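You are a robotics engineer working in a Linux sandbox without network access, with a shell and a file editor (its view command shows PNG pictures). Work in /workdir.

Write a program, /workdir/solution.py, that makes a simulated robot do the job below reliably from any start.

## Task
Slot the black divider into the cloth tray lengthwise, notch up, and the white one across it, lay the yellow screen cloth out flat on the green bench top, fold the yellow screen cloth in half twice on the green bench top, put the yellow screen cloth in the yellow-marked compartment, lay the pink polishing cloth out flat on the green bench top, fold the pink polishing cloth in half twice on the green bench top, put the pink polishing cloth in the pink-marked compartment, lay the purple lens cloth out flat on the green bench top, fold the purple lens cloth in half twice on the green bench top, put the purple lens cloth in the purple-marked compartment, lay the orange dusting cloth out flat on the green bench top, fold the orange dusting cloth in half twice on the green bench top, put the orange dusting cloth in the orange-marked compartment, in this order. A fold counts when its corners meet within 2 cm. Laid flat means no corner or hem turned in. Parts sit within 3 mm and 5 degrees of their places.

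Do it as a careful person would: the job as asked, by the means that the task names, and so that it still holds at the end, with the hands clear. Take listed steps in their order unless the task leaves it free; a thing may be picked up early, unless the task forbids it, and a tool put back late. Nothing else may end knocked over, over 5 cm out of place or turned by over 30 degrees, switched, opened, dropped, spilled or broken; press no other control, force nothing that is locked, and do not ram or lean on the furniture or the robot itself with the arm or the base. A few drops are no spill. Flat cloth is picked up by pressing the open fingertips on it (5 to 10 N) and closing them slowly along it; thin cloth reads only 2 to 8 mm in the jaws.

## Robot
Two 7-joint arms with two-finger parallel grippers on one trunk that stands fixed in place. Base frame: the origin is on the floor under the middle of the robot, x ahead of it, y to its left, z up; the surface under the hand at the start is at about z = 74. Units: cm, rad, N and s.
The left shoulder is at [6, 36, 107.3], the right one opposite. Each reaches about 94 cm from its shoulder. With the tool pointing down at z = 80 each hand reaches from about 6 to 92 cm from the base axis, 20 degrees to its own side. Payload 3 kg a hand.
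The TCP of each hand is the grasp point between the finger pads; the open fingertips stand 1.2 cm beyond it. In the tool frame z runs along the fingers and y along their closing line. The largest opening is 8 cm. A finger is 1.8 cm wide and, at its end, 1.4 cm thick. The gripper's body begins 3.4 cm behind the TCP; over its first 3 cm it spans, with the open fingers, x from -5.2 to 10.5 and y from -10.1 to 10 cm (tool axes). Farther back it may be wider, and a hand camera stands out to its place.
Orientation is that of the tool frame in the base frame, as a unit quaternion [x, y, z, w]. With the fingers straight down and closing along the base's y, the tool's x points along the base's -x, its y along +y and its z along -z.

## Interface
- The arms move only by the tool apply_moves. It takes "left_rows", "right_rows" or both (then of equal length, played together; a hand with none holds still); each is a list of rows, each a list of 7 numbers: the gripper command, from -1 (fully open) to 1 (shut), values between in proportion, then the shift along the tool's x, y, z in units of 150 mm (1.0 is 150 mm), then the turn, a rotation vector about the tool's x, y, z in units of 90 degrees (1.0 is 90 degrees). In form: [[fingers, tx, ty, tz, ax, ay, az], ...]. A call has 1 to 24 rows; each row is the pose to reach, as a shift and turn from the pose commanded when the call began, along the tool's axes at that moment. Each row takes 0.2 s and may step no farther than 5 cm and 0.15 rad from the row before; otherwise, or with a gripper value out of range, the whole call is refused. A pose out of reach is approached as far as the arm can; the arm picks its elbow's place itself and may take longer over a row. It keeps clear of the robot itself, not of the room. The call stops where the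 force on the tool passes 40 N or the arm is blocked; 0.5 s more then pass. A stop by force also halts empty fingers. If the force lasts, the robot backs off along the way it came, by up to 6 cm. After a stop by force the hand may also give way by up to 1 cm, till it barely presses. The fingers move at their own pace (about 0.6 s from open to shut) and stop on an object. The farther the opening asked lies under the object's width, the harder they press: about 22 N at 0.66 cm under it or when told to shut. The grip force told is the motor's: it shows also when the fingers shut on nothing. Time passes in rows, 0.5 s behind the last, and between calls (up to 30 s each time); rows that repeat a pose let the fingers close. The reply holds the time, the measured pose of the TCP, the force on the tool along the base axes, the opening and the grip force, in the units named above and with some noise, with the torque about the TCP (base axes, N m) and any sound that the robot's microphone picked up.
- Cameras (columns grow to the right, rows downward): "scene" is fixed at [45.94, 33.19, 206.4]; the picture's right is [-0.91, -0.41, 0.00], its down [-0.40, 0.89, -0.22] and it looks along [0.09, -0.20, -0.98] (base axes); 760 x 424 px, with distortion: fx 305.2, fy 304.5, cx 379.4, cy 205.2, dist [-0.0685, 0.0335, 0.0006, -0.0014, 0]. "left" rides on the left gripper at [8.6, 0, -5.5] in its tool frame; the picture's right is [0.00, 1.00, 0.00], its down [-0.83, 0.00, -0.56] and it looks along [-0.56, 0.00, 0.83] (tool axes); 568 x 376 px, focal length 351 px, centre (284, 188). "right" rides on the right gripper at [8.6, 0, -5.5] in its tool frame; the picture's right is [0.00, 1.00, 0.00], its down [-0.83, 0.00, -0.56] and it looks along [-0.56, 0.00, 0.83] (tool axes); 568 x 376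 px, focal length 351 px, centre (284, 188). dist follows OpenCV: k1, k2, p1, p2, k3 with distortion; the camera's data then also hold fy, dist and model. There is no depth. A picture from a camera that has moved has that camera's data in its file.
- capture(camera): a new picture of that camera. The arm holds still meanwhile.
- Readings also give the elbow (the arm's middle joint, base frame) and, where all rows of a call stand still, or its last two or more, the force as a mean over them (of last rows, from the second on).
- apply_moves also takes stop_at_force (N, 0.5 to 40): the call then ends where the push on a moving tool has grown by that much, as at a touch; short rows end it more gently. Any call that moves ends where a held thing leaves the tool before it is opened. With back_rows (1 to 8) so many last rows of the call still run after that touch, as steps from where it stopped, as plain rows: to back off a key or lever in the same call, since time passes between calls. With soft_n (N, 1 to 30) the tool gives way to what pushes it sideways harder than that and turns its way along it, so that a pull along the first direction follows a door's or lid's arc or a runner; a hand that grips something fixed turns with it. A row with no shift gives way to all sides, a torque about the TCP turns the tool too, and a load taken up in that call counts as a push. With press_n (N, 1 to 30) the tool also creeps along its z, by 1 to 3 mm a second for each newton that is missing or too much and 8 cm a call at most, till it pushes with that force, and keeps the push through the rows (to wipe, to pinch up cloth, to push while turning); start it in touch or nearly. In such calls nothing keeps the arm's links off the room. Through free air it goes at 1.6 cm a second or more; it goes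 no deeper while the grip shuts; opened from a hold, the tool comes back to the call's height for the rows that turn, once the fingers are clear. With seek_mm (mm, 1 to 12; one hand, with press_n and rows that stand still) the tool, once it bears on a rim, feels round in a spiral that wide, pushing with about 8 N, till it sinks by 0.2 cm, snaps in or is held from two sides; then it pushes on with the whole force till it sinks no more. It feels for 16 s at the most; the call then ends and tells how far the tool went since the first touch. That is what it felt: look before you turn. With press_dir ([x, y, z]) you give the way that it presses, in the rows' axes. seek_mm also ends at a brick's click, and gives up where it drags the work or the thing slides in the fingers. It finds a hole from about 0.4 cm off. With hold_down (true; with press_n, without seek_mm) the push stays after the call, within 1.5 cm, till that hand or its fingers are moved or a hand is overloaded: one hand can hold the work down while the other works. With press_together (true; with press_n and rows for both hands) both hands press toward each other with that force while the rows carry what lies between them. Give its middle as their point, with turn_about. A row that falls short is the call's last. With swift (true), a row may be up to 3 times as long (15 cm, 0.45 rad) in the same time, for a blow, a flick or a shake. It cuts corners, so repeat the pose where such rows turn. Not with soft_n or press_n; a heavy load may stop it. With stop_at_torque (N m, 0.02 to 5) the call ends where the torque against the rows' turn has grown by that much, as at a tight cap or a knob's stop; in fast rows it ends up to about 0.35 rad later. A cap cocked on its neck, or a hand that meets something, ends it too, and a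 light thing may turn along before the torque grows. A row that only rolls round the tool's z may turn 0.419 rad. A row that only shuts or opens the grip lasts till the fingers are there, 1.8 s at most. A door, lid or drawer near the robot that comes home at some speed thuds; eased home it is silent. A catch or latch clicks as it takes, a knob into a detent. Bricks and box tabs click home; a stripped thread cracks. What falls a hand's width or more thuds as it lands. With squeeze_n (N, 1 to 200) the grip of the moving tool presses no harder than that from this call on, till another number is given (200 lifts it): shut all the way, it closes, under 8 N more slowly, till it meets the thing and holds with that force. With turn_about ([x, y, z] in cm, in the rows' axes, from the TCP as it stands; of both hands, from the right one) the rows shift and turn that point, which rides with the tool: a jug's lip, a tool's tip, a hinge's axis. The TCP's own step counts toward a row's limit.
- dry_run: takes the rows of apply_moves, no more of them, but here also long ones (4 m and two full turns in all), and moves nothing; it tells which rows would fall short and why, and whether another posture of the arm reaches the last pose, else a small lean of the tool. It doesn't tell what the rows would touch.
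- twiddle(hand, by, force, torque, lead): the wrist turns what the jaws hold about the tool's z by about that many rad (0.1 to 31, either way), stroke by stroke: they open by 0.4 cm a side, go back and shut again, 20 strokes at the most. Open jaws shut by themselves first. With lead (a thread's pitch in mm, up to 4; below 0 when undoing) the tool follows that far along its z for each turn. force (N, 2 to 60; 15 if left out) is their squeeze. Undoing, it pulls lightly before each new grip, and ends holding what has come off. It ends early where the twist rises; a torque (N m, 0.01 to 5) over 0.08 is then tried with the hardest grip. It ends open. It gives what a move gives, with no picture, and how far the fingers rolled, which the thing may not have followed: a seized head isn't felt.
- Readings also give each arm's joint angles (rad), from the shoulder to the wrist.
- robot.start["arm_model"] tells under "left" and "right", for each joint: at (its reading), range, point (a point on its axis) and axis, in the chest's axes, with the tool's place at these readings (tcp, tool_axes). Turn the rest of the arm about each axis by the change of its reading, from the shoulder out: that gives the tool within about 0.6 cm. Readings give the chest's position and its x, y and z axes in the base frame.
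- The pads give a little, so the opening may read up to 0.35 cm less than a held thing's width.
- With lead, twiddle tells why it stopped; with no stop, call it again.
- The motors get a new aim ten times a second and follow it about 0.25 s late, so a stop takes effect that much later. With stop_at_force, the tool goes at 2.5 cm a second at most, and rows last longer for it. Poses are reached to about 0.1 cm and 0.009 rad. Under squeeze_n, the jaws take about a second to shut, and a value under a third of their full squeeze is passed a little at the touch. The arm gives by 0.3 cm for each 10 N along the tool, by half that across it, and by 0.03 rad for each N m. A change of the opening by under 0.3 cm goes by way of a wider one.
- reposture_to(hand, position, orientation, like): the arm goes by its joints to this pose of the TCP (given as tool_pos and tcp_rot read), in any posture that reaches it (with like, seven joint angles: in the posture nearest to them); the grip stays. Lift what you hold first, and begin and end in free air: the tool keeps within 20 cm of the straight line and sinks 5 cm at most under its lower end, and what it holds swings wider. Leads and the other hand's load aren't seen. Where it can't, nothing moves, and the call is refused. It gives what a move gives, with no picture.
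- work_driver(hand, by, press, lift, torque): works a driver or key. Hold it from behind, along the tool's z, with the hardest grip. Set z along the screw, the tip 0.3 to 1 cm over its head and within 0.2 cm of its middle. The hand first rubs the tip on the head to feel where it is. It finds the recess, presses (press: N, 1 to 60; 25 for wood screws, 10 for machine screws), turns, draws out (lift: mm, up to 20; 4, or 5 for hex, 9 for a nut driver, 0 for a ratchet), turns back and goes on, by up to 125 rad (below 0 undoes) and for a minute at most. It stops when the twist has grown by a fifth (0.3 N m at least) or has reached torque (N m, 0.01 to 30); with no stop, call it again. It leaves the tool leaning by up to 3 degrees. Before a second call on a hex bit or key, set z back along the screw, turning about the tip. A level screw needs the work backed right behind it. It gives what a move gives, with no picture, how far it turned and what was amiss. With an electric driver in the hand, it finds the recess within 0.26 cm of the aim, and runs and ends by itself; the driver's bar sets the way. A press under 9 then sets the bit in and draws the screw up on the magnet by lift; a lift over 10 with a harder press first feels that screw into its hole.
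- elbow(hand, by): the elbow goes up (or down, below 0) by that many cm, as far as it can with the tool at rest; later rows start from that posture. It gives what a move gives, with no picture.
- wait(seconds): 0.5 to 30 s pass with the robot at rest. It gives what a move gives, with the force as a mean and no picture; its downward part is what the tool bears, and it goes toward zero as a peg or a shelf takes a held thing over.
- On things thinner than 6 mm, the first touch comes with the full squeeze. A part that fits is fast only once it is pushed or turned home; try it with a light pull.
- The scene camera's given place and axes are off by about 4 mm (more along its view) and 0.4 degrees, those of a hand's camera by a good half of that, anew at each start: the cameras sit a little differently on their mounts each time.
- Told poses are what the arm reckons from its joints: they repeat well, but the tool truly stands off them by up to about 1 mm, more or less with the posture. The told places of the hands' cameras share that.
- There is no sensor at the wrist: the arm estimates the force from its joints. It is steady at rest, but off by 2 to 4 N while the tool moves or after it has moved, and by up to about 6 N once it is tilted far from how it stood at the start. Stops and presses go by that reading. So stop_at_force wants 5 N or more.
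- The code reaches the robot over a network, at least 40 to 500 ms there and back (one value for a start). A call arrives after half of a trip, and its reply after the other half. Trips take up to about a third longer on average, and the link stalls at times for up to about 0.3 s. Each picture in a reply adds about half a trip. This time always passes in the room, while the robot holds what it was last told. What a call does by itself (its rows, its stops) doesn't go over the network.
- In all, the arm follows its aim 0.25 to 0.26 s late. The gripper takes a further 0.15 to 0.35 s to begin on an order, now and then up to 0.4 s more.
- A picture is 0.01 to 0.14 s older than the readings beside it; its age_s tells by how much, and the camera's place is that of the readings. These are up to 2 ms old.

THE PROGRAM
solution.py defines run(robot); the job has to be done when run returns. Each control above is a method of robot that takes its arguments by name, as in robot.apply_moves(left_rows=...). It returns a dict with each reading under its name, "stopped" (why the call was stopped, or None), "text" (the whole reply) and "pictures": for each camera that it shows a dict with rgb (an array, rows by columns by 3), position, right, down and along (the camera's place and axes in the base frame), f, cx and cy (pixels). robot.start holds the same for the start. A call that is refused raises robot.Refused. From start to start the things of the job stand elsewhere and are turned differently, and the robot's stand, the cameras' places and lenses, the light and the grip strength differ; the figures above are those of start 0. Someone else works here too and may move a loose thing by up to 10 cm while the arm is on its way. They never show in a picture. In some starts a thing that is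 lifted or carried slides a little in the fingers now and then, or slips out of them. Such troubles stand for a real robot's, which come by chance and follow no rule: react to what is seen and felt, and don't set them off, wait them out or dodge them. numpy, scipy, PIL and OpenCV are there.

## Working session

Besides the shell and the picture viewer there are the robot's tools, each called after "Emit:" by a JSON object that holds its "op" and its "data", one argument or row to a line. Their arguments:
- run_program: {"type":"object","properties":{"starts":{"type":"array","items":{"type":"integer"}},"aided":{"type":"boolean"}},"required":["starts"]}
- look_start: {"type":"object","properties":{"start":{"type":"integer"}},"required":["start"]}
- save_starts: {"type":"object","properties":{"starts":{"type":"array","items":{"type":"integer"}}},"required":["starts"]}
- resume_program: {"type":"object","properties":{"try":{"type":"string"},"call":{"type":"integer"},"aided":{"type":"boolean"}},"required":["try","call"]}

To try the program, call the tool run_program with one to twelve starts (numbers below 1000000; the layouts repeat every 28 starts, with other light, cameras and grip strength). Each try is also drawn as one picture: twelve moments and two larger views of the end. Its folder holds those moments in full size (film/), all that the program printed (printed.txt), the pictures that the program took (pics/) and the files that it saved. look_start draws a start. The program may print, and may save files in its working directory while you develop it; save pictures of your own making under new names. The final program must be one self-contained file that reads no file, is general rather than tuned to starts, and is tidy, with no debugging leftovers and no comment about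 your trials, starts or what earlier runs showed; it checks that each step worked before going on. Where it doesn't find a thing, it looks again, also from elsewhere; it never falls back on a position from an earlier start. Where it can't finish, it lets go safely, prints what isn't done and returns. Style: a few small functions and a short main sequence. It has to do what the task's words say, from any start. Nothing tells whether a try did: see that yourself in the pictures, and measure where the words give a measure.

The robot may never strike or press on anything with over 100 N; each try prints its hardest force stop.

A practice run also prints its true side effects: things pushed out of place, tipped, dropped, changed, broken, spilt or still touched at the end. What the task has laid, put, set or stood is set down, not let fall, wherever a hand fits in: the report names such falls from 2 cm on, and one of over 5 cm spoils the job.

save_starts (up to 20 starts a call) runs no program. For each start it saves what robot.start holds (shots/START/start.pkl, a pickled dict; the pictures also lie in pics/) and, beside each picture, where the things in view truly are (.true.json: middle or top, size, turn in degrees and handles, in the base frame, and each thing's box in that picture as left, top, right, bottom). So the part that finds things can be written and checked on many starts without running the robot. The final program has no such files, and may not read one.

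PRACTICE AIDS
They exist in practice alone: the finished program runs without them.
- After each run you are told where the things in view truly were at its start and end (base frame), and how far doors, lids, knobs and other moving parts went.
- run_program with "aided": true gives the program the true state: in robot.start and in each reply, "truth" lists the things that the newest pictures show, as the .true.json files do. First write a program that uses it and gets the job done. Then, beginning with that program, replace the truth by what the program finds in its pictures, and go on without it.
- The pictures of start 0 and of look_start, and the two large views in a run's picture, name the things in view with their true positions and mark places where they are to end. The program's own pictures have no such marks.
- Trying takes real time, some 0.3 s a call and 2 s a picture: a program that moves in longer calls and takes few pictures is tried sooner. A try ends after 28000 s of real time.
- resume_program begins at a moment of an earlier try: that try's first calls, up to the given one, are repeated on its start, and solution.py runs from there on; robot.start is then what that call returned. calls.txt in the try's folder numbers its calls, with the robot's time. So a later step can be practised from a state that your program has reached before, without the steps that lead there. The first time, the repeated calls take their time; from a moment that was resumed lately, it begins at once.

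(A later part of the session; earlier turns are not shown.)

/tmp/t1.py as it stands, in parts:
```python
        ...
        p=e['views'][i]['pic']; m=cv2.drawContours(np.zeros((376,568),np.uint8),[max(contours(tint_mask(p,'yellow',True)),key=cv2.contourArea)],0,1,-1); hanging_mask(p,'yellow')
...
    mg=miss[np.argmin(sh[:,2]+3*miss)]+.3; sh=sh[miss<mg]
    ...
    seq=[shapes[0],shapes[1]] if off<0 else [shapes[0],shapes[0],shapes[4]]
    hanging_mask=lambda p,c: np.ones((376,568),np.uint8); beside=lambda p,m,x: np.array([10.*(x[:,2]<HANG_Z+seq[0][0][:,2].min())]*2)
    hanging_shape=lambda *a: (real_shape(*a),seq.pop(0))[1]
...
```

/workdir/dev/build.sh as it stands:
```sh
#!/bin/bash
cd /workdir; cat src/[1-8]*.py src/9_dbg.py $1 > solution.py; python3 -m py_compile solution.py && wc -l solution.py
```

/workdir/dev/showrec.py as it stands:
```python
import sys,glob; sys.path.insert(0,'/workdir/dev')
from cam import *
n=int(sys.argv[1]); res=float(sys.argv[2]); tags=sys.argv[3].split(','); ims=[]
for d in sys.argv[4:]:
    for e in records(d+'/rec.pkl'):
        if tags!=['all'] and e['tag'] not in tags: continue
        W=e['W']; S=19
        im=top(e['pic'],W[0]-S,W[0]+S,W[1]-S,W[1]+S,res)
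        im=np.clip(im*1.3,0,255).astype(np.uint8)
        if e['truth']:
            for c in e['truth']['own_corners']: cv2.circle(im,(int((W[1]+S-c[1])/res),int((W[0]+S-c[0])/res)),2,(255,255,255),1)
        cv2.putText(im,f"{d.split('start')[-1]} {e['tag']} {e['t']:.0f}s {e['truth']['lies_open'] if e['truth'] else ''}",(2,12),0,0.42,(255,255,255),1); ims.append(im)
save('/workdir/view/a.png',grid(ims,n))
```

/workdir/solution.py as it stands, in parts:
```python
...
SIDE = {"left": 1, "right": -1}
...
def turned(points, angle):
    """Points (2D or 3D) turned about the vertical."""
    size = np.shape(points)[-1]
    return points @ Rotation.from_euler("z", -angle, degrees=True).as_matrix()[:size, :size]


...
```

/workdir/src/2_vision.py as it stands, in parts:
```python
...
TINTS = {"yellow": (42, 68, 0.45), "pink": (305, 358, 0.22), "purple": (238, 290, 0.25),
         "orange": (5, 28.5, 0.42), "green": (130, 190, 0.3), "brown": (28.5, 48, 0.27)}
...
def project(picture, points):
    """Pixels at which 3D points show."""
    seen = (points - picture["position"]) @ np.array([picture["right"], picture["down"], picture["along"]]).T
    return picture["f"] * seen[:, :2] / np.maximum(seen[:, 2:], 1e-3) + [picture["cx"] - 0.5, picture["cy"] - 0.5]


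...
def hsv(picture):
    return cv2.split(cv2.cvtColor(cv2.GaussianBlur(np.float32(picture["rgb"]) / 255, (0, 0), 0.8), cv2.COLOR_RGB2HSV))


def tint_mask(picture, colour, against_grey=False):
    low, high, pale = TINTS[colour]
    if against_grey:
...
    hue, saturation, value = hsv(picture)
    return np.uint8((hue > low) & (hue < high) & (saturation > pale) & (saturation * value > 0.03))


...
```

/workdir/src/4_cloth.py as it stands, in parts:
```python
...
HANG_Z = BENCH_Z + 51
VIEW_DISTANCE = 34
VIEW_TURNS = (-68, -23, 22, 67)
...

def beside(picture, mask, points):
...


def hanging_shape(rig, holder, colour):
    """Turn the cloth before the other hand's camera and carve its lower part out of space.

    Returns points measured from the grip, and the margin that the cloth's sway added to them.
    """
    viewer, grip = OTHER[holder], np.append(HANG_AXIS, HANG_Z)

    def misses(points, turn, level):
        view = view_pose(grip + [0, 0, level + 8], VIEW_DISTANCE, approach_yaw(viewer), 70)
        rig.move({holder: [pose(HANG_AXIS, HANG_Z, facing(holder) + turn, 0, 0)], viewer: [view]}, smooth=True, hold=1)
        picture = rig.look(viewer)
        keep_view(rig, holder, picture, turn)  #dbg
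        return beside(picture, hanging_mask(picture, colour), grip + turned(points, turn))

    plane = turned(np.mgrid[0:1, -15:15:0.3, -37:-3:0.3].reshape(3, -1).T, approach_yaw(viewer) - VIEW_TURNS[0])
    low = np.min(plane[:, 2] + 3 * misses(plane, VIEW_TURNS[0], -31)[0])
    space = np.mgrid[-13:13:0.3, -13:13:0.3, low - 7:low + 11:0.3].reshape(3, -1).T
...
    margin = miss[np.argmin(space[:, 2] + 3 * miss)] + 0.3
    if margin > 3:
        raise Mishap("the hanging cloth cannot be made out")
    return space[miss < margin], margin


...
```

View /workdir/view/a.png

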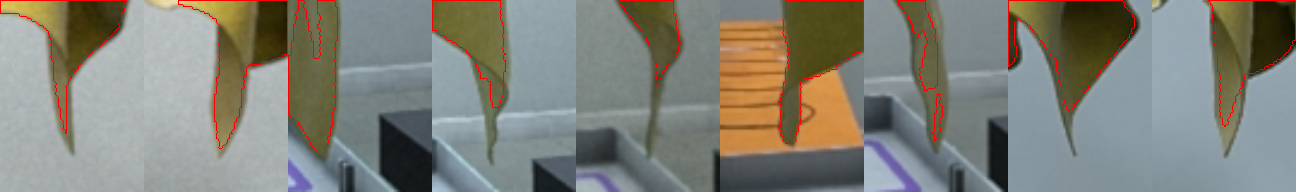

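```bash
cd /workdir
python3 - <<'EOF'
s=open('src/2_vision.py').read()
s=s.replace('''def tint_mask(picture, colour, against_grey=False):
    hue, saturation, value = hsv(picture)
    low, high, pale = TINTS[colour]
    if against_grey:
        low, high, pale = low - 8, high + 8, min(pale - 0.03, 0.28)
''','''def tint_mask(picture, colour, against_grey=False):
    low, high, pale = TINTS[colour]
    if against_grey:
        cast = np.median(picture["rgb"], axis=(0, 1))
        picture = dict(picture, rgb=picture["rgb"] / cast * cast.mean())
        low, high, pale = low - 6, high + 8, 0.2
    hue, saturation, value = hsv(picture)
''')
open('src/2_vision.py','w').write(s)
s=open('src/4_cloth.py').read()
a=s.index('def beside'); b=s.index('def hanging_shape')
s=s[:a]+'''def beside(picture, mask, points):
    """How far points show outside a mask: once with height counting much, once hardly."""
    pixels = project(picture, points).T[::-1]
    return np.array([map_coordinates(distance_transform_edt(mask == 0, sampling=(weight, 1)), pixels, order=0, cval=999)
                     for weight in (4, 0.15)]) * VIEW_DISTANCE / picture["f"]


'''+s[b:]
s=s.replace("misses(plane, VIEW_TURNS[0], -31))","misses(plane, VIEW_TURNS[0], -31)[0])")
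s=s.replace('''    miss = np.max([misses(space, turn, low) for turn in VIEW_TURNS], axis=0)
''','''    strict, loose = np.sort([misses(space, turn, low) for turn in VIEW_TURNS], axis=0).swapaxes(0, 1)
    miss = np.maximum(strict[-2], loose[-1])  # a tip seen edge-on may be missing from one view
''')
open('src/4_cloth.py','w').write(s)
s=open('/tmp/t1.py').read()
s=s.replace("    miss=0\n","    miss=[]\n").replace("miss=np.maximum(miss,beside(p,m,g+turned(sh,-SIDE[e['holder']]*turn)))","miss.append(beside(p,m,g+turned(sh,-SIDE[e['holder']]*turn)))\n    a,b=np.sort(miss,0).swapaxes(0,1); miss=np.maximum(a[-2],b[-1])")
s=s.replace("10.*(x[:,2]<HANG_Z+seq[0][0][:,2].min())","np.array([10.*(x[:,2]<HANG_Z+seq[0][0][:,2].min())]*2)")
open('/tmp/t1.py','w').write(s)
EOF
bash dev/build.sh dev/m1.py; python3 /tmp/t1.py 2>&1 | cut -c1-260
```

```text
913 solution.py
numpy/_core/_methods.py:222: RuntimeWarning: Degrees of freedom <= 0 for slice
  ret = _var(a, axis=axis, dtype=dtype, out=out, ddof=ddof,
numpy/_core/_methods.py:180: RuntimeWarning: invalid value encountered in divide
  arrmean = um.true_divide(arrmean, div, out=arrmean,
numpy/_core/_methods.py:214: RuntimeWarning: invalid value encountered in scalar divide
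  ret = ret.dtype.type(ret / rcount)
0.33 [  1.3  -3.  -10.8] [ 1.37 -2.9  -9.1 ] [(array([ 0.3 ,  7.09, -5.5 ]), 91.48014644032808), (array([ 1.11, -4.58, -5.5 ]), -88.51985355967193)]
0.4 [ -5.1   5.8 -31.2] [ -4.22   4.89 -29.2 ] [(array([  2.29,   6.46, -25.6 ]), 34.062257457933065), (array([ -4.95,   1.49, -25.6 ]), -145.93774254206693)]
0.31 [ -4.3   6.1 -31.4] [ -3.63   4.61 -29.2 ] [(array([  1.96,   7.37, -25.6 ]), 39.9837724902933), (array([ -4.61,   1.01, -25.6 ]), -140.0162275097067)]
0.31 [  4.   -2.3 -10.5] [ 3.18 -2.17 -8.8 ] [(array([ 0.92,  7.45, -5.2 ]), 95.24262686114909), (array([ 1.88, -5.16, -5.2 ]), -84.75737313885092)]
0.59 [ -3.    4.7 -31.4] [ -3.63   4.98 -29.2 ] [(array([  4.06,   4.93, -25.6 ]), 16.084449664555454), (array([ -5.33,   2.36, -25.6 ]), -163.91555033544455)]
0.53 [  1.5  -2.8 -10.7] [ 0.82 -2.36 -9.1 ] [(array([-0.17,  8.11, -5.5 ]), 91.70586197198905), (array([ 0.1, -4.1, -5.5]), -88.29413802801096)]
0.52 [  4.1   4.4 -31.7] [  3.57   4.77 -29.8 ] [(array([  6.37,   1.98, -26.2 ]), -26.100561002777766), (array([ -1.42,   5.72, -26.2 ]), 153.89943899722223)]
[array([37.78, 21.05]), array([55.19,  0.15]), array([61.3 , 23.36])] (array([61.3 , 23.36]), array([55.19,  0.15]), array([-0.97,  0.25])) [38.08 23.55 55.57  0.37 61.37 19.77 56.03 25.77] 15.973705547814582
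[array([32.29, 20.32]), array([32.44, 12.99]), array([57.19,  1.08]), array([57.28, 20.65])] None [29.63 20.61 34.46 12.74 54.12  2.77 58.06 20.96] 14.770854375314345
[array([45.68, 25.09]), array([44.67, 23.22]), array([44.17, 22.15]), array([40.03,  3.94]), array([55.  , -0.87]), array([58.92, -0.74]), array([61.39, 23.81])] (array([61.39, 23.81]), array([58.92, -0.74]), array([-0.99,  0.1 ])) [45.   23.77 39.72  4.59 58.
off -10
155.0
off 10
186.2
```

Emit:
{"op": "run_program", "data": {
  "starts": [32,35,38,49,50],
  "aided": true
}}

```text
start 32: the program ran to its end; ended at 66 s after 61 calls; force stops 0; side effects: none; picture: runs/013_start32/film.png
truly, at the start (base frame, cm): black divider middle [68.6, 5.7, 76.5], turned -80.0 degrees; white divider middle [73.8, 6.6, 76.5], turned -80.0 degrees; yellow screen cloth middle [35.2, 27.4, 75.7], its own corners [[38.9, 26.5, 74.1], [34.3, 35.1, 74.1], [31.3, 21.8, 74.6], [36.6, 16.1, 74.2]], 22% lying open; green bench top top [63.0, 2.5, 74.0], turned 90.0 degrees; yellow-marked compartment top [36.3, -22.8, 74.4], turned -90.0 degrees; pink polishing cloth middle [37.8, 51.6, 75.8], its own corners [[39.9, 44.9, 74.1], [32.3, 53.0, 74.1], [33.4, 63.5, 74.1], [42.4, 48.2, 74.2]], 38% lying open; pink-marked compartment top [53.7, -22.8, 74.4], turned -90.0 degrees; purple lens cloth middle [59.2, 52.7, 75.5], its own corners [[61.9, 57.5, 74.1], [56.0, 63.1, 74.1], [49.4, 58.6, 75.8], [58.7, 49.1, 74.1]], 38% lying open; purple-marked compartment top [36.3, -39.2, 74.4], turned -90.0 degrees; orange dusting cloth middle [64.5, 19.1, 77.4], its own corners [[62.5, 12.9, 74.9], [57.1, 19.4, 74.1], [61.9, 18.4, 78.7], [74.6, 16.9, 77.0]], 23% lying open; orange-marked compartment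 top [53.7, -39.2, 74.4], turned -90.0 degrees; divider stand middle [71.2, 6.1, 75.0], turned -80.0 degrees; cloth tray middle [45.0, -31.0, 76.0], turned -90.0 degrees
truly, at the end (base frame, cm): black divider middle [68.8, 5.7, 76.5], turned -81.0 degrees; white divider middle [73.9, 6.6, 76.5], turned -81.0 degrees; yellow screen cloth middle [35.2, 27.4, 75.7], its own corners [[38.9, 26.5, 74.1], [34.3, 35.1, 74.1], [31.3, 21.8, 74.6], [36.6, 16.1, 74.2]], 22% lying open; green bench top top [63.0, 2.5, 74.0], turned 90.0 degrees; pink polishing cloth middle [37.8, 51.6, 75.8], its own corners [[39.9, 44.9, 74.1], [32.3, 53.0, 74.1], [33.4, 63.5, 74.1], [42.4, 48.2, 74.2]], 38% lying open; purple lens cloth middle [59.2, 52.7, 75.5], its own corners [[61.9, 57.5, 74.1], [56.0, 63.1, 74.1], [49.4, 58.6, 75.8], [58.7, 49.1, 74.1]], 38% lying open; purple-marked compartment top [36.3, -39.2, 74.4], turned -90.0 degrees; orange dusting cloth middle [81.4, 35.0, 76.3], its own corners [[78.8, 30.3, 74.3], [72.0, 31.9, 74.1], [77.7, 35.0, 78.9], [88.3, 35.5, 74.1]], 22% lying open; orange-marked compartment top [53.7, -39.2, 74.4], turned -90.0 degrees; divider stand middle [71.3, 6.2, 75.0], turned -81.0 degrees; cloth tray middle [45.0, -31.0, 76.0], turned -90.0 degrees

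start 35: the program ran to its end; ended at 393 s after 180 calls; force stops 1, the hardest at 40 N; side effects: none; picture: runs/013_start35/film.png
truly, at the start (base frame, cm): black divider middle [69.5, -14.5, 76.5], turned -73.0 degrees; white divider middle [74.5, -13.0, 76.5], turned -73.0 degrees; yellow screen cloth middle [35.2, 17.4, 75.7], its own corners [[38.9, 16.5, 74.1], [34.3, 25.1, 74.1], [31.3, 11.8, 74.6], [36.6, 6.1, 74.2]], 22% lying open; green bench top top [63.0, -7.5, 74.0], turned 90.0 degrees; yellow-marked compartment top [36.3, -32.8, 74.4], turned -90.0 degrees; pink polishing cloth middle [37.8, 41.6, 75.8], its own corners [[39.9, 34.9, 74.1], [32.4, 43.0, 74.1], [33.5, 53.5, 74.1], [42.5, 38.2, 74.2]], 38% lying open; pink-marked compartment top [53.7, -32.8, 74.4], turned -90.0 degrees; purple lens cloth middle [59.7, 46.0, 76.4], its own corners [[62.0, 47.2, 74.1], [55.9, 52.2, 74.1], [51.4, 52.6, 74.1], [59.9, 38.8, 74.3]], 25% lying open; purple-marked compartment top [36.3, -49.2, 74.4], turned -90.0 degrees; orange dusting cloth middle [65.0, 13.2, 75.7], its own corners [[63.7, 7.3, 74.1], [56.7, 11.0, 74.1], [54.9, 20.0, 75.3], [77.3, 18.4, 74.1]], 41% lying open; orange-marked compartment top [53.7, -49.2, 74.4], turned -90.0 degrees; cloth tray middle [45.0, -41.0, 76.0], turned -90.0 degrees; divider stand middle [72.0, -13.7, 75.0], turned -73.0 degrees
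truly, at the end (base frame, cm): black divider middle [45.1, -40.8, 76.1], turned -180.0 degrees; white divider middle [45.1, -40.8, 76.1], turned -90.0 degrees; yellow screen cloth middle [45.9, -6.2, 75.0], its own corners [[39.4, -3.9, 76.8], [40.9, 1.1, 74.1], [42.6, -20.1, 74.2], [58.9, -8.4, 74.6]], 53% lying open; green bench top top [63.0, -7.5, 74.0], turned 90.0 degrees; yellow-marked compartment top [36.4, -32.6, 74.4], turned -90.0 degrees; pink polishing cloth middle [37.8, 41.6, 75.8], its own corners [[39.9, 34.9, 74.1], [32.4, 43.0, 74.1], [33.5, 53.5, 74.1], [42.5, 38.2, 74.2]], 38% lying open; pink-marked compartment top [53.8, -32.6, 74.4], turned -90.0 degrees; purple lens cloth middle [59.7, 46.0, 76.4], its own corners [[62.0, 47.2, 74.1], [55.9, 52.2, 74.1], [51.4, 52.6, 74.1], [59.9, 38.8, 74.3]], 25% lying open; orange dusting cloth middle [82.4, 27.3, 75.9], its own corners [[78.7, 23.8, 74.2], [70.7, 28.0, 74.1], [82.6, 25.9, 74.4], [84.6, 22.4, 74.3]], 32% lying open; orange-marked compartment top [53.8, -49.0, 74.4], turned -90.0 degrees; cloth tray middle [45.1, -40.8, 76.0], turned -90.0 degrees; divider stand middle [72.1, -13.7, 75.0], turned -73.0 degrees

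start 38: the program ran to its end; ended at 65 s after 34 calls; force stops 1, the hardest at 40 N; side effects: none; picture: runs/013_start38/film.png
truly, at the start (base frame, cm): black divider middle [67.7, 8.5, 76.5], turned -83.0 degrees; white divider middle [72.8, 9.2, 76.5], turned -83.0 degrees; yellow screen cloth middle [35.2, 32.4, 75.7], its own corners [[38.9, 31.5, 74.1], [34.3, 40.1, 74.1], [31.3, 26.8, 74.6], [36.6, 21.1, 74.2]], 22% lying open; green bench top top [63.0, 7.5, 74.0], turned 90.0 degrees; yellow-marked compartment top [36.3, -17.8, 74.4], turned -90.0 degrees; pink polishing cloth middle [37.8, 56.6, 75.8], its own corners [[39.9, 49.9, 74.1], [32.3, 58.0, 74.1], [33.5, 68.5, 74.1], [43.0, 52.8, 74.1]], 38% lying open; pink-marked compartment top [53.7, -17.8, 74.4], turned -90.0 degrees; purple lens cloth middle [58.4, 54.9, 75.7], its own corners [[60.9, 58.4, 74.1], [54.4, 65.1, 74.1], [45.5, 55.2, 75.2], [59.2, 46.2, 74.1]], 41% lying open; purple-marked compartment top [36.3, -34.2, 74.4], turned -90.0 degrees; orange dusting cloth middle [67.4, 31.3, 76.4], its own corners [[68.2, 23.8, 75.1], [60.9, 30.4, 74.1], [58.3, 36.5, 74.8], [76.1, 33.9, 74.1]], 32% lying open; orange-marked compartment top [53.7, -34.2, 74.4], turned -90.0 degrees; divider stand middle [70.2, 8.8, 75.0], turned -83.0 degrees; cloth tray middle [45.0, -26.0, 76.0], turned -90.0 degrees
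truly, at the end (base frame, cm): black divider middle [60.9, 16.6, 74.7], turned -63.0 degrees; white divider middle [72.8, 9.1, 76.5], turned -83.0 degrees; yellow screen cloth middle [35.2, 32.4, 75.7], its own corners [[38.9, 31.5, 74.1], [34.3, 40.1, 74.1], [31.3, 26.8, 74.6], [36.6, 21.1, 74.2]], 22% lying open; green bench top top [63.0, 7.5, 74.0], turned 90.0 degrees; yellow-marked compartment top [36.3, -17.8, 74.4], turned -90.0 degrees; pink polishing cloth middle [37.8, 56.6, 75.8], its own corners [[39.9, 49.9, 74.1], [32.3, 58.0, 74.1], [33.5, 68.5, 74.1], [43.0, 52.8, 74.1]], 38% lying open; pink-marked compartment top [53.7, -17.8, 74.4], turned -90.0 degrees; purple lens cloth middle [58.4, 54.9, 75.7], its own corners [[60.9, 58.4, 74.1], [54.4, 65.1, 74.1], [45.5, 55.2, 75.2], [59.2, 46.2, 74.1]], 41% lying open; purple-marked compartment top [36.3, -34.2, 74.4], turned -90.0 degrees; orange dusting cloth middle [81.5, 39.2, 76.8], its own corners [[78.1, 34.2, 75.4], [78.5, 40.6, 76.5], [77.7, 43.2, 74.6], [82.9, 39.1, 74.3]], 14% lying open; orange-marked compartment top [53.7, -34.2, 74.4], turned -90.0 degrees; divider stand middle [70.2, 8.8, 75.0], turned -83.0 degrees; black lead middle [56.9, -66.7, 74.3]; black test plug middle [68.4, -62.7, 74.5], turned -90.0 degrees; black test plug middle [68.4, -70.7, 74.5], turned -90.0 degrees; red lead middle [56.9, -82.7, 74.3]

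start 49: the program ran to its end; ended at 3 s after 1 calls; force stops 0; side effects: none; picture: runs/013_start49/film.png
truly, at the start (base frame, cm): black divider middle [67.5, -21.2, 76.5], turned -92.0 degrees; white divider middle [72.7, -21.3, 76.5], turned -92.0 degrees; yellow screen cloth middle [35.2, 17.4, 75.7], its own corners [[38.9, 16.5, 74.1], [34.3, 25.1, 74.1], [31.3, 11.8, 74.6], [36.6, 6.1, 74.2]], 22% lying open; green bench top top [63.0, -7.5, 74.0], turned 90.0 degrees; yellow-marked compartment top [36.3, -32.8, 74.4], turned -90.0 degrees; pink polishing cloth middle [37.8, 41.6, 75.8], its own corners [[39.9, 34.9, 74.1], [32.4, 43.0, 74.1], [33.5, 53.5, 74.1], [42.5, 38.2, 74.2]], 38% lying open; pink-marked compartment top [53.7, -32.8, 74.4], turned -90.0 degrees; purple lens cloth middle [63.7, 37.3, 76.0], its own corners [[64.4, 38.8, 74.1], [58.5, 43.7, 74.1], [51.8, 38.6, 74.1], [64.2, 27.9, 74.1]], 34% lying open; purple-marked compartment top [36.3, -49.2, 74.4], turned -90.0 degrees; orange dusting cloth middle [61.6, 10.1, 75.9], its own corners [[57.0, 5.0, 74.7], [52.6, 10.5, 74.1], [58.8, 12.4, 75.7], [74.0, 10.6, 74.1]], 36% lying open; orange-marked compartment top [53.7, -49.2, 74.4], turned -90.0 degrees; cloth tray middle [45.0, -41.0, 76.0], turned -90.0 degrees; divider stand middle [70.1, -21.3, 75.0], turned -92.0 degrees
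truly, at the end (base frame, cm): black divider middle [67.5, -21.2, 76.5], turned -92.0 degrees; white divider middle [72.7, -21.3, 76.5], turned -92.0 degrees; yellow screen cloth middle [35.2, 17.4, 75.7], its own corners [[38.9, 16.5, 74.1], [34.3, 25.1, 74.1], [31.3, 11.8, 74.6], [36.6, 6.1, 74.2]], 22% lying open; green bench top top [63.0, -7.5, 74.0], turned 90.0 degrees; yellow-marked compartment top [36.3, -32.8, 74.4], turned -90.0 degrees; pink polishing cloth middle [37.8, 41.6, 75.8], its own corners [[39.9, 34.9, 74.1], [32.4, 43.0, 74.1], [33.5, 53.5, 74.1], [42.5, 38.2, 74.2]], 38% lying open; pink-marked compartment top [53.7, -32.8, 74.4], turned -90.0 degrees; purple lens cloth middle [63.7, 37.3, 76.0], its own corners [[64.4, 38.8, 74.1], [58.5, 43.7, 74.1], [51.8, 38.6, 74.1], [64.2, 27.9, 74.1]], 34% lying open; purple-marked compartment top [36.3, -49.2, 74.4], turned -90.0 degrees; orange dusting cloth middle [61.6, 10.1, 75.9], its own corners [[57.0, 5.0, 74.7], [52.6, 10.5, 74.1], [58.8, 12.4, 75.7], [74.0, 10.6, 74.1]], 36% lying open; orange-marked compartment top [53.7, -49.2, 74.4], turned -90.0 degrees; cloth tray middle [45.0, -41.0, 76.0], turned -90.0 degrees

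start 50: the program ran to its end; ended at 384 s after 167 calls; force stops 0; side effects: none; picture: runs/013_start50/film.png
truly, at the start (base frame, cm): black divider middle [69.1, -6.8, 76.5], turned -100.0 degrees; white divider middle [74.2, -7.7, 76.5], turned -100.0 degrees; yellow screen cloth middle [35.2, 27.4, 75.7], its own corners [[38.9, 26.5, 74.1], [34.3, 35.1, 74.1], [31.3, 21.8, 74.6], [36.6, 16.1, 74.2]], 22% lying open; green bench top top [63.0, 2.5, 74.0], turned 90.0 degrees; yellow-marked compartment top [36.3, -22.8, 74.4], turned -90.0 degrees; pink polishing cloth middle [37.8, 51.6, 75.8], its own corners [[39.9, 44.9, 74.1], [32.3, 53.0, 74.1], [33.4, 63.5, 74.1], [42.4, 48.2, 74.2]], 38% lying open; pink-marked compartment top [53.7, -22.8, 74.4], turned -90.0 degrees; purple lens cloth middle [60.9, 49.3, 75.3], its own corners [[62.4, 53.9, 74.1], [57.9, 59.3, 74.1], [47.7, 52.9, 74.8], [59.2, 43.7, 74.1]], 42% lying open; purple-marked compartment top [36.3, -39.2, 74.4], turned -90.0 degrees; orange dusting cloth middle [66.6, 24.5, 75.9], its own corners [[62.3, 18.2, 75.2], [57.8, 25.1, 74.1], [61.3, 23.1, 77.9], [78.6, 26.3, 74.1]], 26% lying open; orange-marked compartment top [53.7, -39.2, 74.4], turned -90.0 degrees; cloth tray middle [45.0, -31.0, 76.0], turned -90.0 degrees; divider stand middle [71.6, -7.3, 75.0], turned -100.0 degrees
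truly, at the end (base frame, cm): black divider middle [45.1, -30.9, 76.1], turned 180.0 degrees; white divider middle [45.1, -30.9, 76.1], turned -90.0 degrees; yellow screen cloth middle [50.7, 12.1, 74.4], its own corners [[61.8, -1.7, 75.3], [44.2, 14.3, 75.6], [43.5, 27.3, 74.1], [41.4, 4.3, 74.9]], 62% lying open; green bench top top [63.0, 2.5, 74.0], turned 90.0 degrees; yellow-marked compartment top [36.4, -22.7, 74.4], turned -90.0 degrees; pink polishing cloth middle [37.8, 51.6, 75.8], its own corners [[39.9, 44.9, 74.1], [32.3, 53.0, 74.1], [33.4, 63.5, 74.1], [42.4, 48.2, 74.2]], 38% lying open; pink-marked compartment top [53.8, -22.7, 74.4], turned -90.0 degrees; purple lens cloth middle [60.9, 49.3, 75.3], its own corners [[62.4, 53.9, 74.1], [57.9, 59.3, 74.1], [47.7, 52.9, 74.8], [59.2, 43.7, 74.1]], 42% lying open; orange dusting cloth middle [82.4, 34.6, 76.3], its own corners [[77.9, 30.0, 75.0], [72.8, 35.2, 74.1], [77.1, 35.2, 79.5], [92.5, 36.5, 74.1]], 21% lying open; cloth tray middle [45.1, -30.9, 76.0], turned -90.0 degrees; divider stand middle [71.7, -7.3, 75.0], turned -100.0 degrees
```

```bash
cd /workdir; cat runs/013_start35/log.txt | cut -c1-190
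```

```text
   marks {'yellow': array([ 36.3 , -32.68]), 'pink': array([ 53.47, -32.64]), 'purple': array([ 36.33, -48.87]), 'orange': array([ 53.49, -48.81])}
calib right 12 [ 0.05  0.   -0.13  0.19  0.16  0.  ] rms 0.11 tray [ 45.06 -41.01]
   !! 12.0 {'left': 8.563897201311697, 'right': 1.4403471803700656} 
calib left 12 [-0.09  0.36  0.12  0.14  0.01 -0.14] rms 0.08 tray [ 45.19 -41.1 ]
   pinch stop stopped in row 7 (left hand): the force on the tool passed its limit at 40 N (th
   pinch 4.6s [(0.44, 75.27)]
   grips 0.44 [ 4.8 -0.5  0.6]
   bars black [(array([ 69.51, -14.54]), 106.4109058380127, 32.606033991524185)]
   bars black [(array([ 69.53, -14.65]), 106.70481491088867, 32.99592737402414)]
   notch 36.15 0.48 0.0
divider black right [ 69.53 -14.65] 106.7 [ 0.15 -0.01]
  took 0.37
    lifted 50.8 [ 70.7  -18.52  85.02] F [ 0.6  1.4 -2.1] ([69.5, -14.5, 84.5], -73.0, 0) [45.0, -41.0]
   marks {'pink': array([ 53.7, -32.9]), 'purple': array([ 36.48, -49.15])}
  tray [ 45.08 -41.01] 0.03
    over 57.8 [ 40.79 -41.1   82.71] F [ 1.4  0.2 -1.6] ([44.8, -41.0, 81.9], -180.0, 4) [45.0, -41.0]
    dipped 59.4 [ 40.69 -41.04  79.95] F [ 1.  -0.3 -1.6] ([44.7, -40.9, 79.1], 180.0, 4) [45.0, -41.0]
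    level 61.0 [ 41.17 -41.04  79.28] F [ 1.4 -4.4 -0.2] ([45.2, -40.9, 78.6], 180.0, 2) [45.0, -41.0]
    down 63.8 [ 41.08 -41.05  76.65] F [ 0.4  0.6 -1.6] ([45.1, -40.9, 76.1], -180.0, 0) [45.1, -40.9]
    pressed True -0.03 68.7 [ 41.09 -41.01  78.97] F [ 0.3  0.1 -1.2] ([45.1, -40.9, 76.1], -180.0, 0) [45.1, -40.9]
   bars white [(array([ 74.61, -13.03]), 106.95125579833984, 31.726696763632546)]
   bars white [(array([ 74.55, -13.18]), 106.94302368164062, 31.47195716696121)]
   notch 156.53 0.44 0.06
divider white right [ 74.53 -13.12] 106.94 [ 0.12 -0.  ]
  took 0.37
    lifted 84.6 [ 75.57 -17.07  85.01] F [ 2.4  1.3 -1.7] ([74.4, -13.0, 84.5], -73.0, 0) [45.1, -40.9]
   marks {'pink': array([ 53.71, -32.82]), 'purple': array([ 36.5 , -49.09])}
  tray [ 45.1  -40.95] 0.08
    over 91.8 [ 45.13 -45.25  82.79] F [ 1.2  2.5 -2.8] ([45.2, -41.1, 81.9], -90.0, 3) [45.1, -40.9]
    dipped 93.5 [ 45.07 -45.41  79.96] F [ 1.  -0.6 -2.3] ([45.1, -41.3, 79.1], -90.0, 4) [45.1, -40.9]
    level 95.1 [ 45.08 -44.87  79.13] F [-0.4 -0.5 -0.5] ([45.1, -40.7, 78.4], -90.0, 1) [45.1, -40.8]
    down 97.8 [ 45.04 -44.95  76.74] F [-3.2 -0.6 -0.3] ([45.1, -40.8, 76.1], -90.0, 0) [45.1, -40.8]
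    pressed True -0.03 102.8 [ 45.08 -44.93  78.97] F [ 1.5  0.6 -0.1] ([45.1, -40.8, 76.1], -90.0, 0) [45.1, -40.8]
   pinch 9.1s [(0.71, 75.72)]
   grips 0.65 [ 6.1 -2.3  1.6]
  hang left t 140.5 low -26.6 margin 0.31
   aim turn -48 corner [ 1.9 -0.5  0.2] drops [ 1.  14.  21.8 27.1]
   grips 0.19 [1.8 0.1 0.1]
   grips 0.19 [1.8 0.1 0.1]
  hang right t 169.9 low -29.6 margin 0.3
   aim turn -33 corner [5.2 1.8 3.9] drops [-0.1 17.5 20.8 30.1]
   grips 0.2 [5.3 0.2 4.1]
   grips 0.2 [5.4 0.2 4.1] 0.19 [ 1.9 -0.   0. ]
   corners hanging [[39.5, -20.3, 99.2], [31.6, -3.3, 87.0], [27.4, 10.2, 94.8], [34.2, -8.5, 80.1]]
 survey yellow lay t 194.7 area 372 (0.62, 76.6) [ 8.8 16.8 22.7 23.1 25.2 34.3]
   corners survey [[59.9, -13.2, 74.7], [42.8, 1.7, 74.4], [46.1, 18.2, 74.1], [38.1, -5.7, 74.2]]
  hem flaw 2.0 [46.35 17.94] [38.46 -5.84]
   pinch stop stopped in row 10 (right hand): the held thing left the tool; the commanded pose
   pinch 5.3s [(0.0, 75.5), (0.12, 75.41)]
   corners pinched [[59.9, -14.4, 74.1], [42.6, 1.4, 74.2], [46.1, 17.9, 74.0], [38.9, -5.2, 75.1]]
   grips 0.0 [ 1.3 -2.1  4. ] 0.12 [0.9 0.1 0.3]
  MISHAP the cloth is not in the fingers
 survey yellow lay t 207.7 area 398 (0.66, 75.5) [ 8.9 16.7 23.4 24.6 24.9 35.1]
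   corners survey [[59.9, -14.4, 74.1], [42.4, 1.2, 74.3], [45.4, 17.6, 74.1], [36.9, -5.8, 74.5]]
  hem flaw 1.9 [45.55 17.35] [37.28 -5.99]
   pinch 4.0s [(0.0, 75.5), (0.0, 75.41)]
   corners pinched [[59.3, -14.5, 74.1], [41.9, 1.5, 74.2], [45.2, 17.3, 74.0], [37.9, -4.8, 74.1]]
   grips 0.0 [ 2.  -2.1  3.7] 0.0 [0.6 1.4 2.9]
  MISHAP the cloth is not in the fingers
 survey yellow lay t 220.8 area 400 (0.67, 75.6) [ 7.8 16.5 23.6 23.8 23.8 35.3]
   corners survey [[59.3, -14.5, 74.1], [41.9, 1.5, 74.3], [44.8, 17.7, 74.1], [37.5, -4.9, 75.0]]
  hem flaw 3.9 [44.98 17.48] [37.79 -6.2 ]
   pinch 8.9s [(0.24, 75.6), (0.0, 75.42)]
   corners pinched [[56.9, -14.5, 74.1], [40.6, 1.7, 74.5], [45.2, 17.0, 74.0], [38.6, -4.9, 74.2]]
   !! 233.7 {'left': 0.3012980759369028, 'right': 0.3589935861601232} stopped in row 2 (right hand): the held thing left the tool; the commanded pose is now the measured 
  MISHAP stopped in row 2 (right hand): the held thing left the tool; the commanded pose is now the measured one
 survey yellow lay t 239.2 area 382 (0.64, 75.5) [ 7.  16.3 22.7 23.3 23.7 35.1]
   corners survey [[56.8, -14.5, 74.1], [40.5, 2.1, 74.4], [43.8, 18.1, 74.1], [36.0, -3.2, 75.2]]
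  hem flaw 24.0 [ 57.   -14.19] [44.29 18.1 ]
MISHAP the cloth does not lie flat
   pinch 5.1s [(0.78, 75.47)]
   grips 0.27 [ 2.4 -0.6  5.1]
  hang left t 272.7 low -23.3 margin 0.3
   aim turn 2 corner [ 1.6 -1.5  0.6] drops [ 5.2 17.1 17.8 23.6]
   grips 0.27 [0.3 0.1 0.7]
   grips 0.27 [0.3 0.1 0.6]
  hang right t 304.1 low -27.8 margin 0.31
   aim turn -42 corner [ 2.4 -0.4 -0.3] drops [ 0.4 18.9 20.4 28.8]
   grips 0.26 [ 1.8  0.  -1.3]
   grips 0.26 [ 1.8  0.  -1.4]
  hang left t 337.7 low -29.0 margin 0.45
   aim turn -45 corner [-3.1 -2.1  2.5] drops [-1.1 19.4 21.1 29. ]
   grips 0.19 [-3.1 -2.8  3. ]
   grips 0.26 [ 1.7 -0.  -1. ] 0.19 [ 4.  -2.7  4.7]
   corners hanging [[35.3, 14.7, 79.9], [39.3, 26.4, 100.2], [31.6, 7.3, 89.2], [30.3, -3.0, 94.4]]
 survey yellow lay t 363.6 area 381 (0.62, 76.7) [ 9.9 12.4 21.9 23.6 24.3 30.1]
   corners survey [[39.2, 12.7, 74.2], [63.2, 16.4, 74.6], [44.8, 1.6, 74.1], [45.8, -8.2, 74.1]]
  hem flaw 4.0 [39.47 12.54] [45.97 -9.87]
   pinch 9.2s [(0.14, 75.49), (0.54, 75.34)]
   corners pinched [[39.5, 12.2, 74.0], [62.9, 16.6, 74.1], [44.8, 1.6, 74.1], [46.0, -8.8, 74.1]]
   grips 0.09 [ 1.8 -1.8  3.5] 0.26 [ 0.8 -0.   1.2]
   grips 0.09 [-20.9  -0.    4. ] 0.26 [1.  0.1 1.4]
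   corners hanging [[27.1, -9.4, 83.7], [40.6, 1.1, 74.1], [26.5, -9.6, 80.7], [31.9, -7.7, 101.7]]
 survey yellow lay t 391.3 area 318 (0.53, 76.8) [ 5.9 16.7 20.1 20.1 20.4 21.3]
   corners survey [[39.4, -3.9, 76.8], [40.9, 1.1, 74.1], [42.6, -20.1, 74.2], [58.9, -8.4, 74.6]]
  hem flaw 8.8 [ 41.94 -20.33] [60.1  -8.29]
MISHAP the cloth does not lie flat
```

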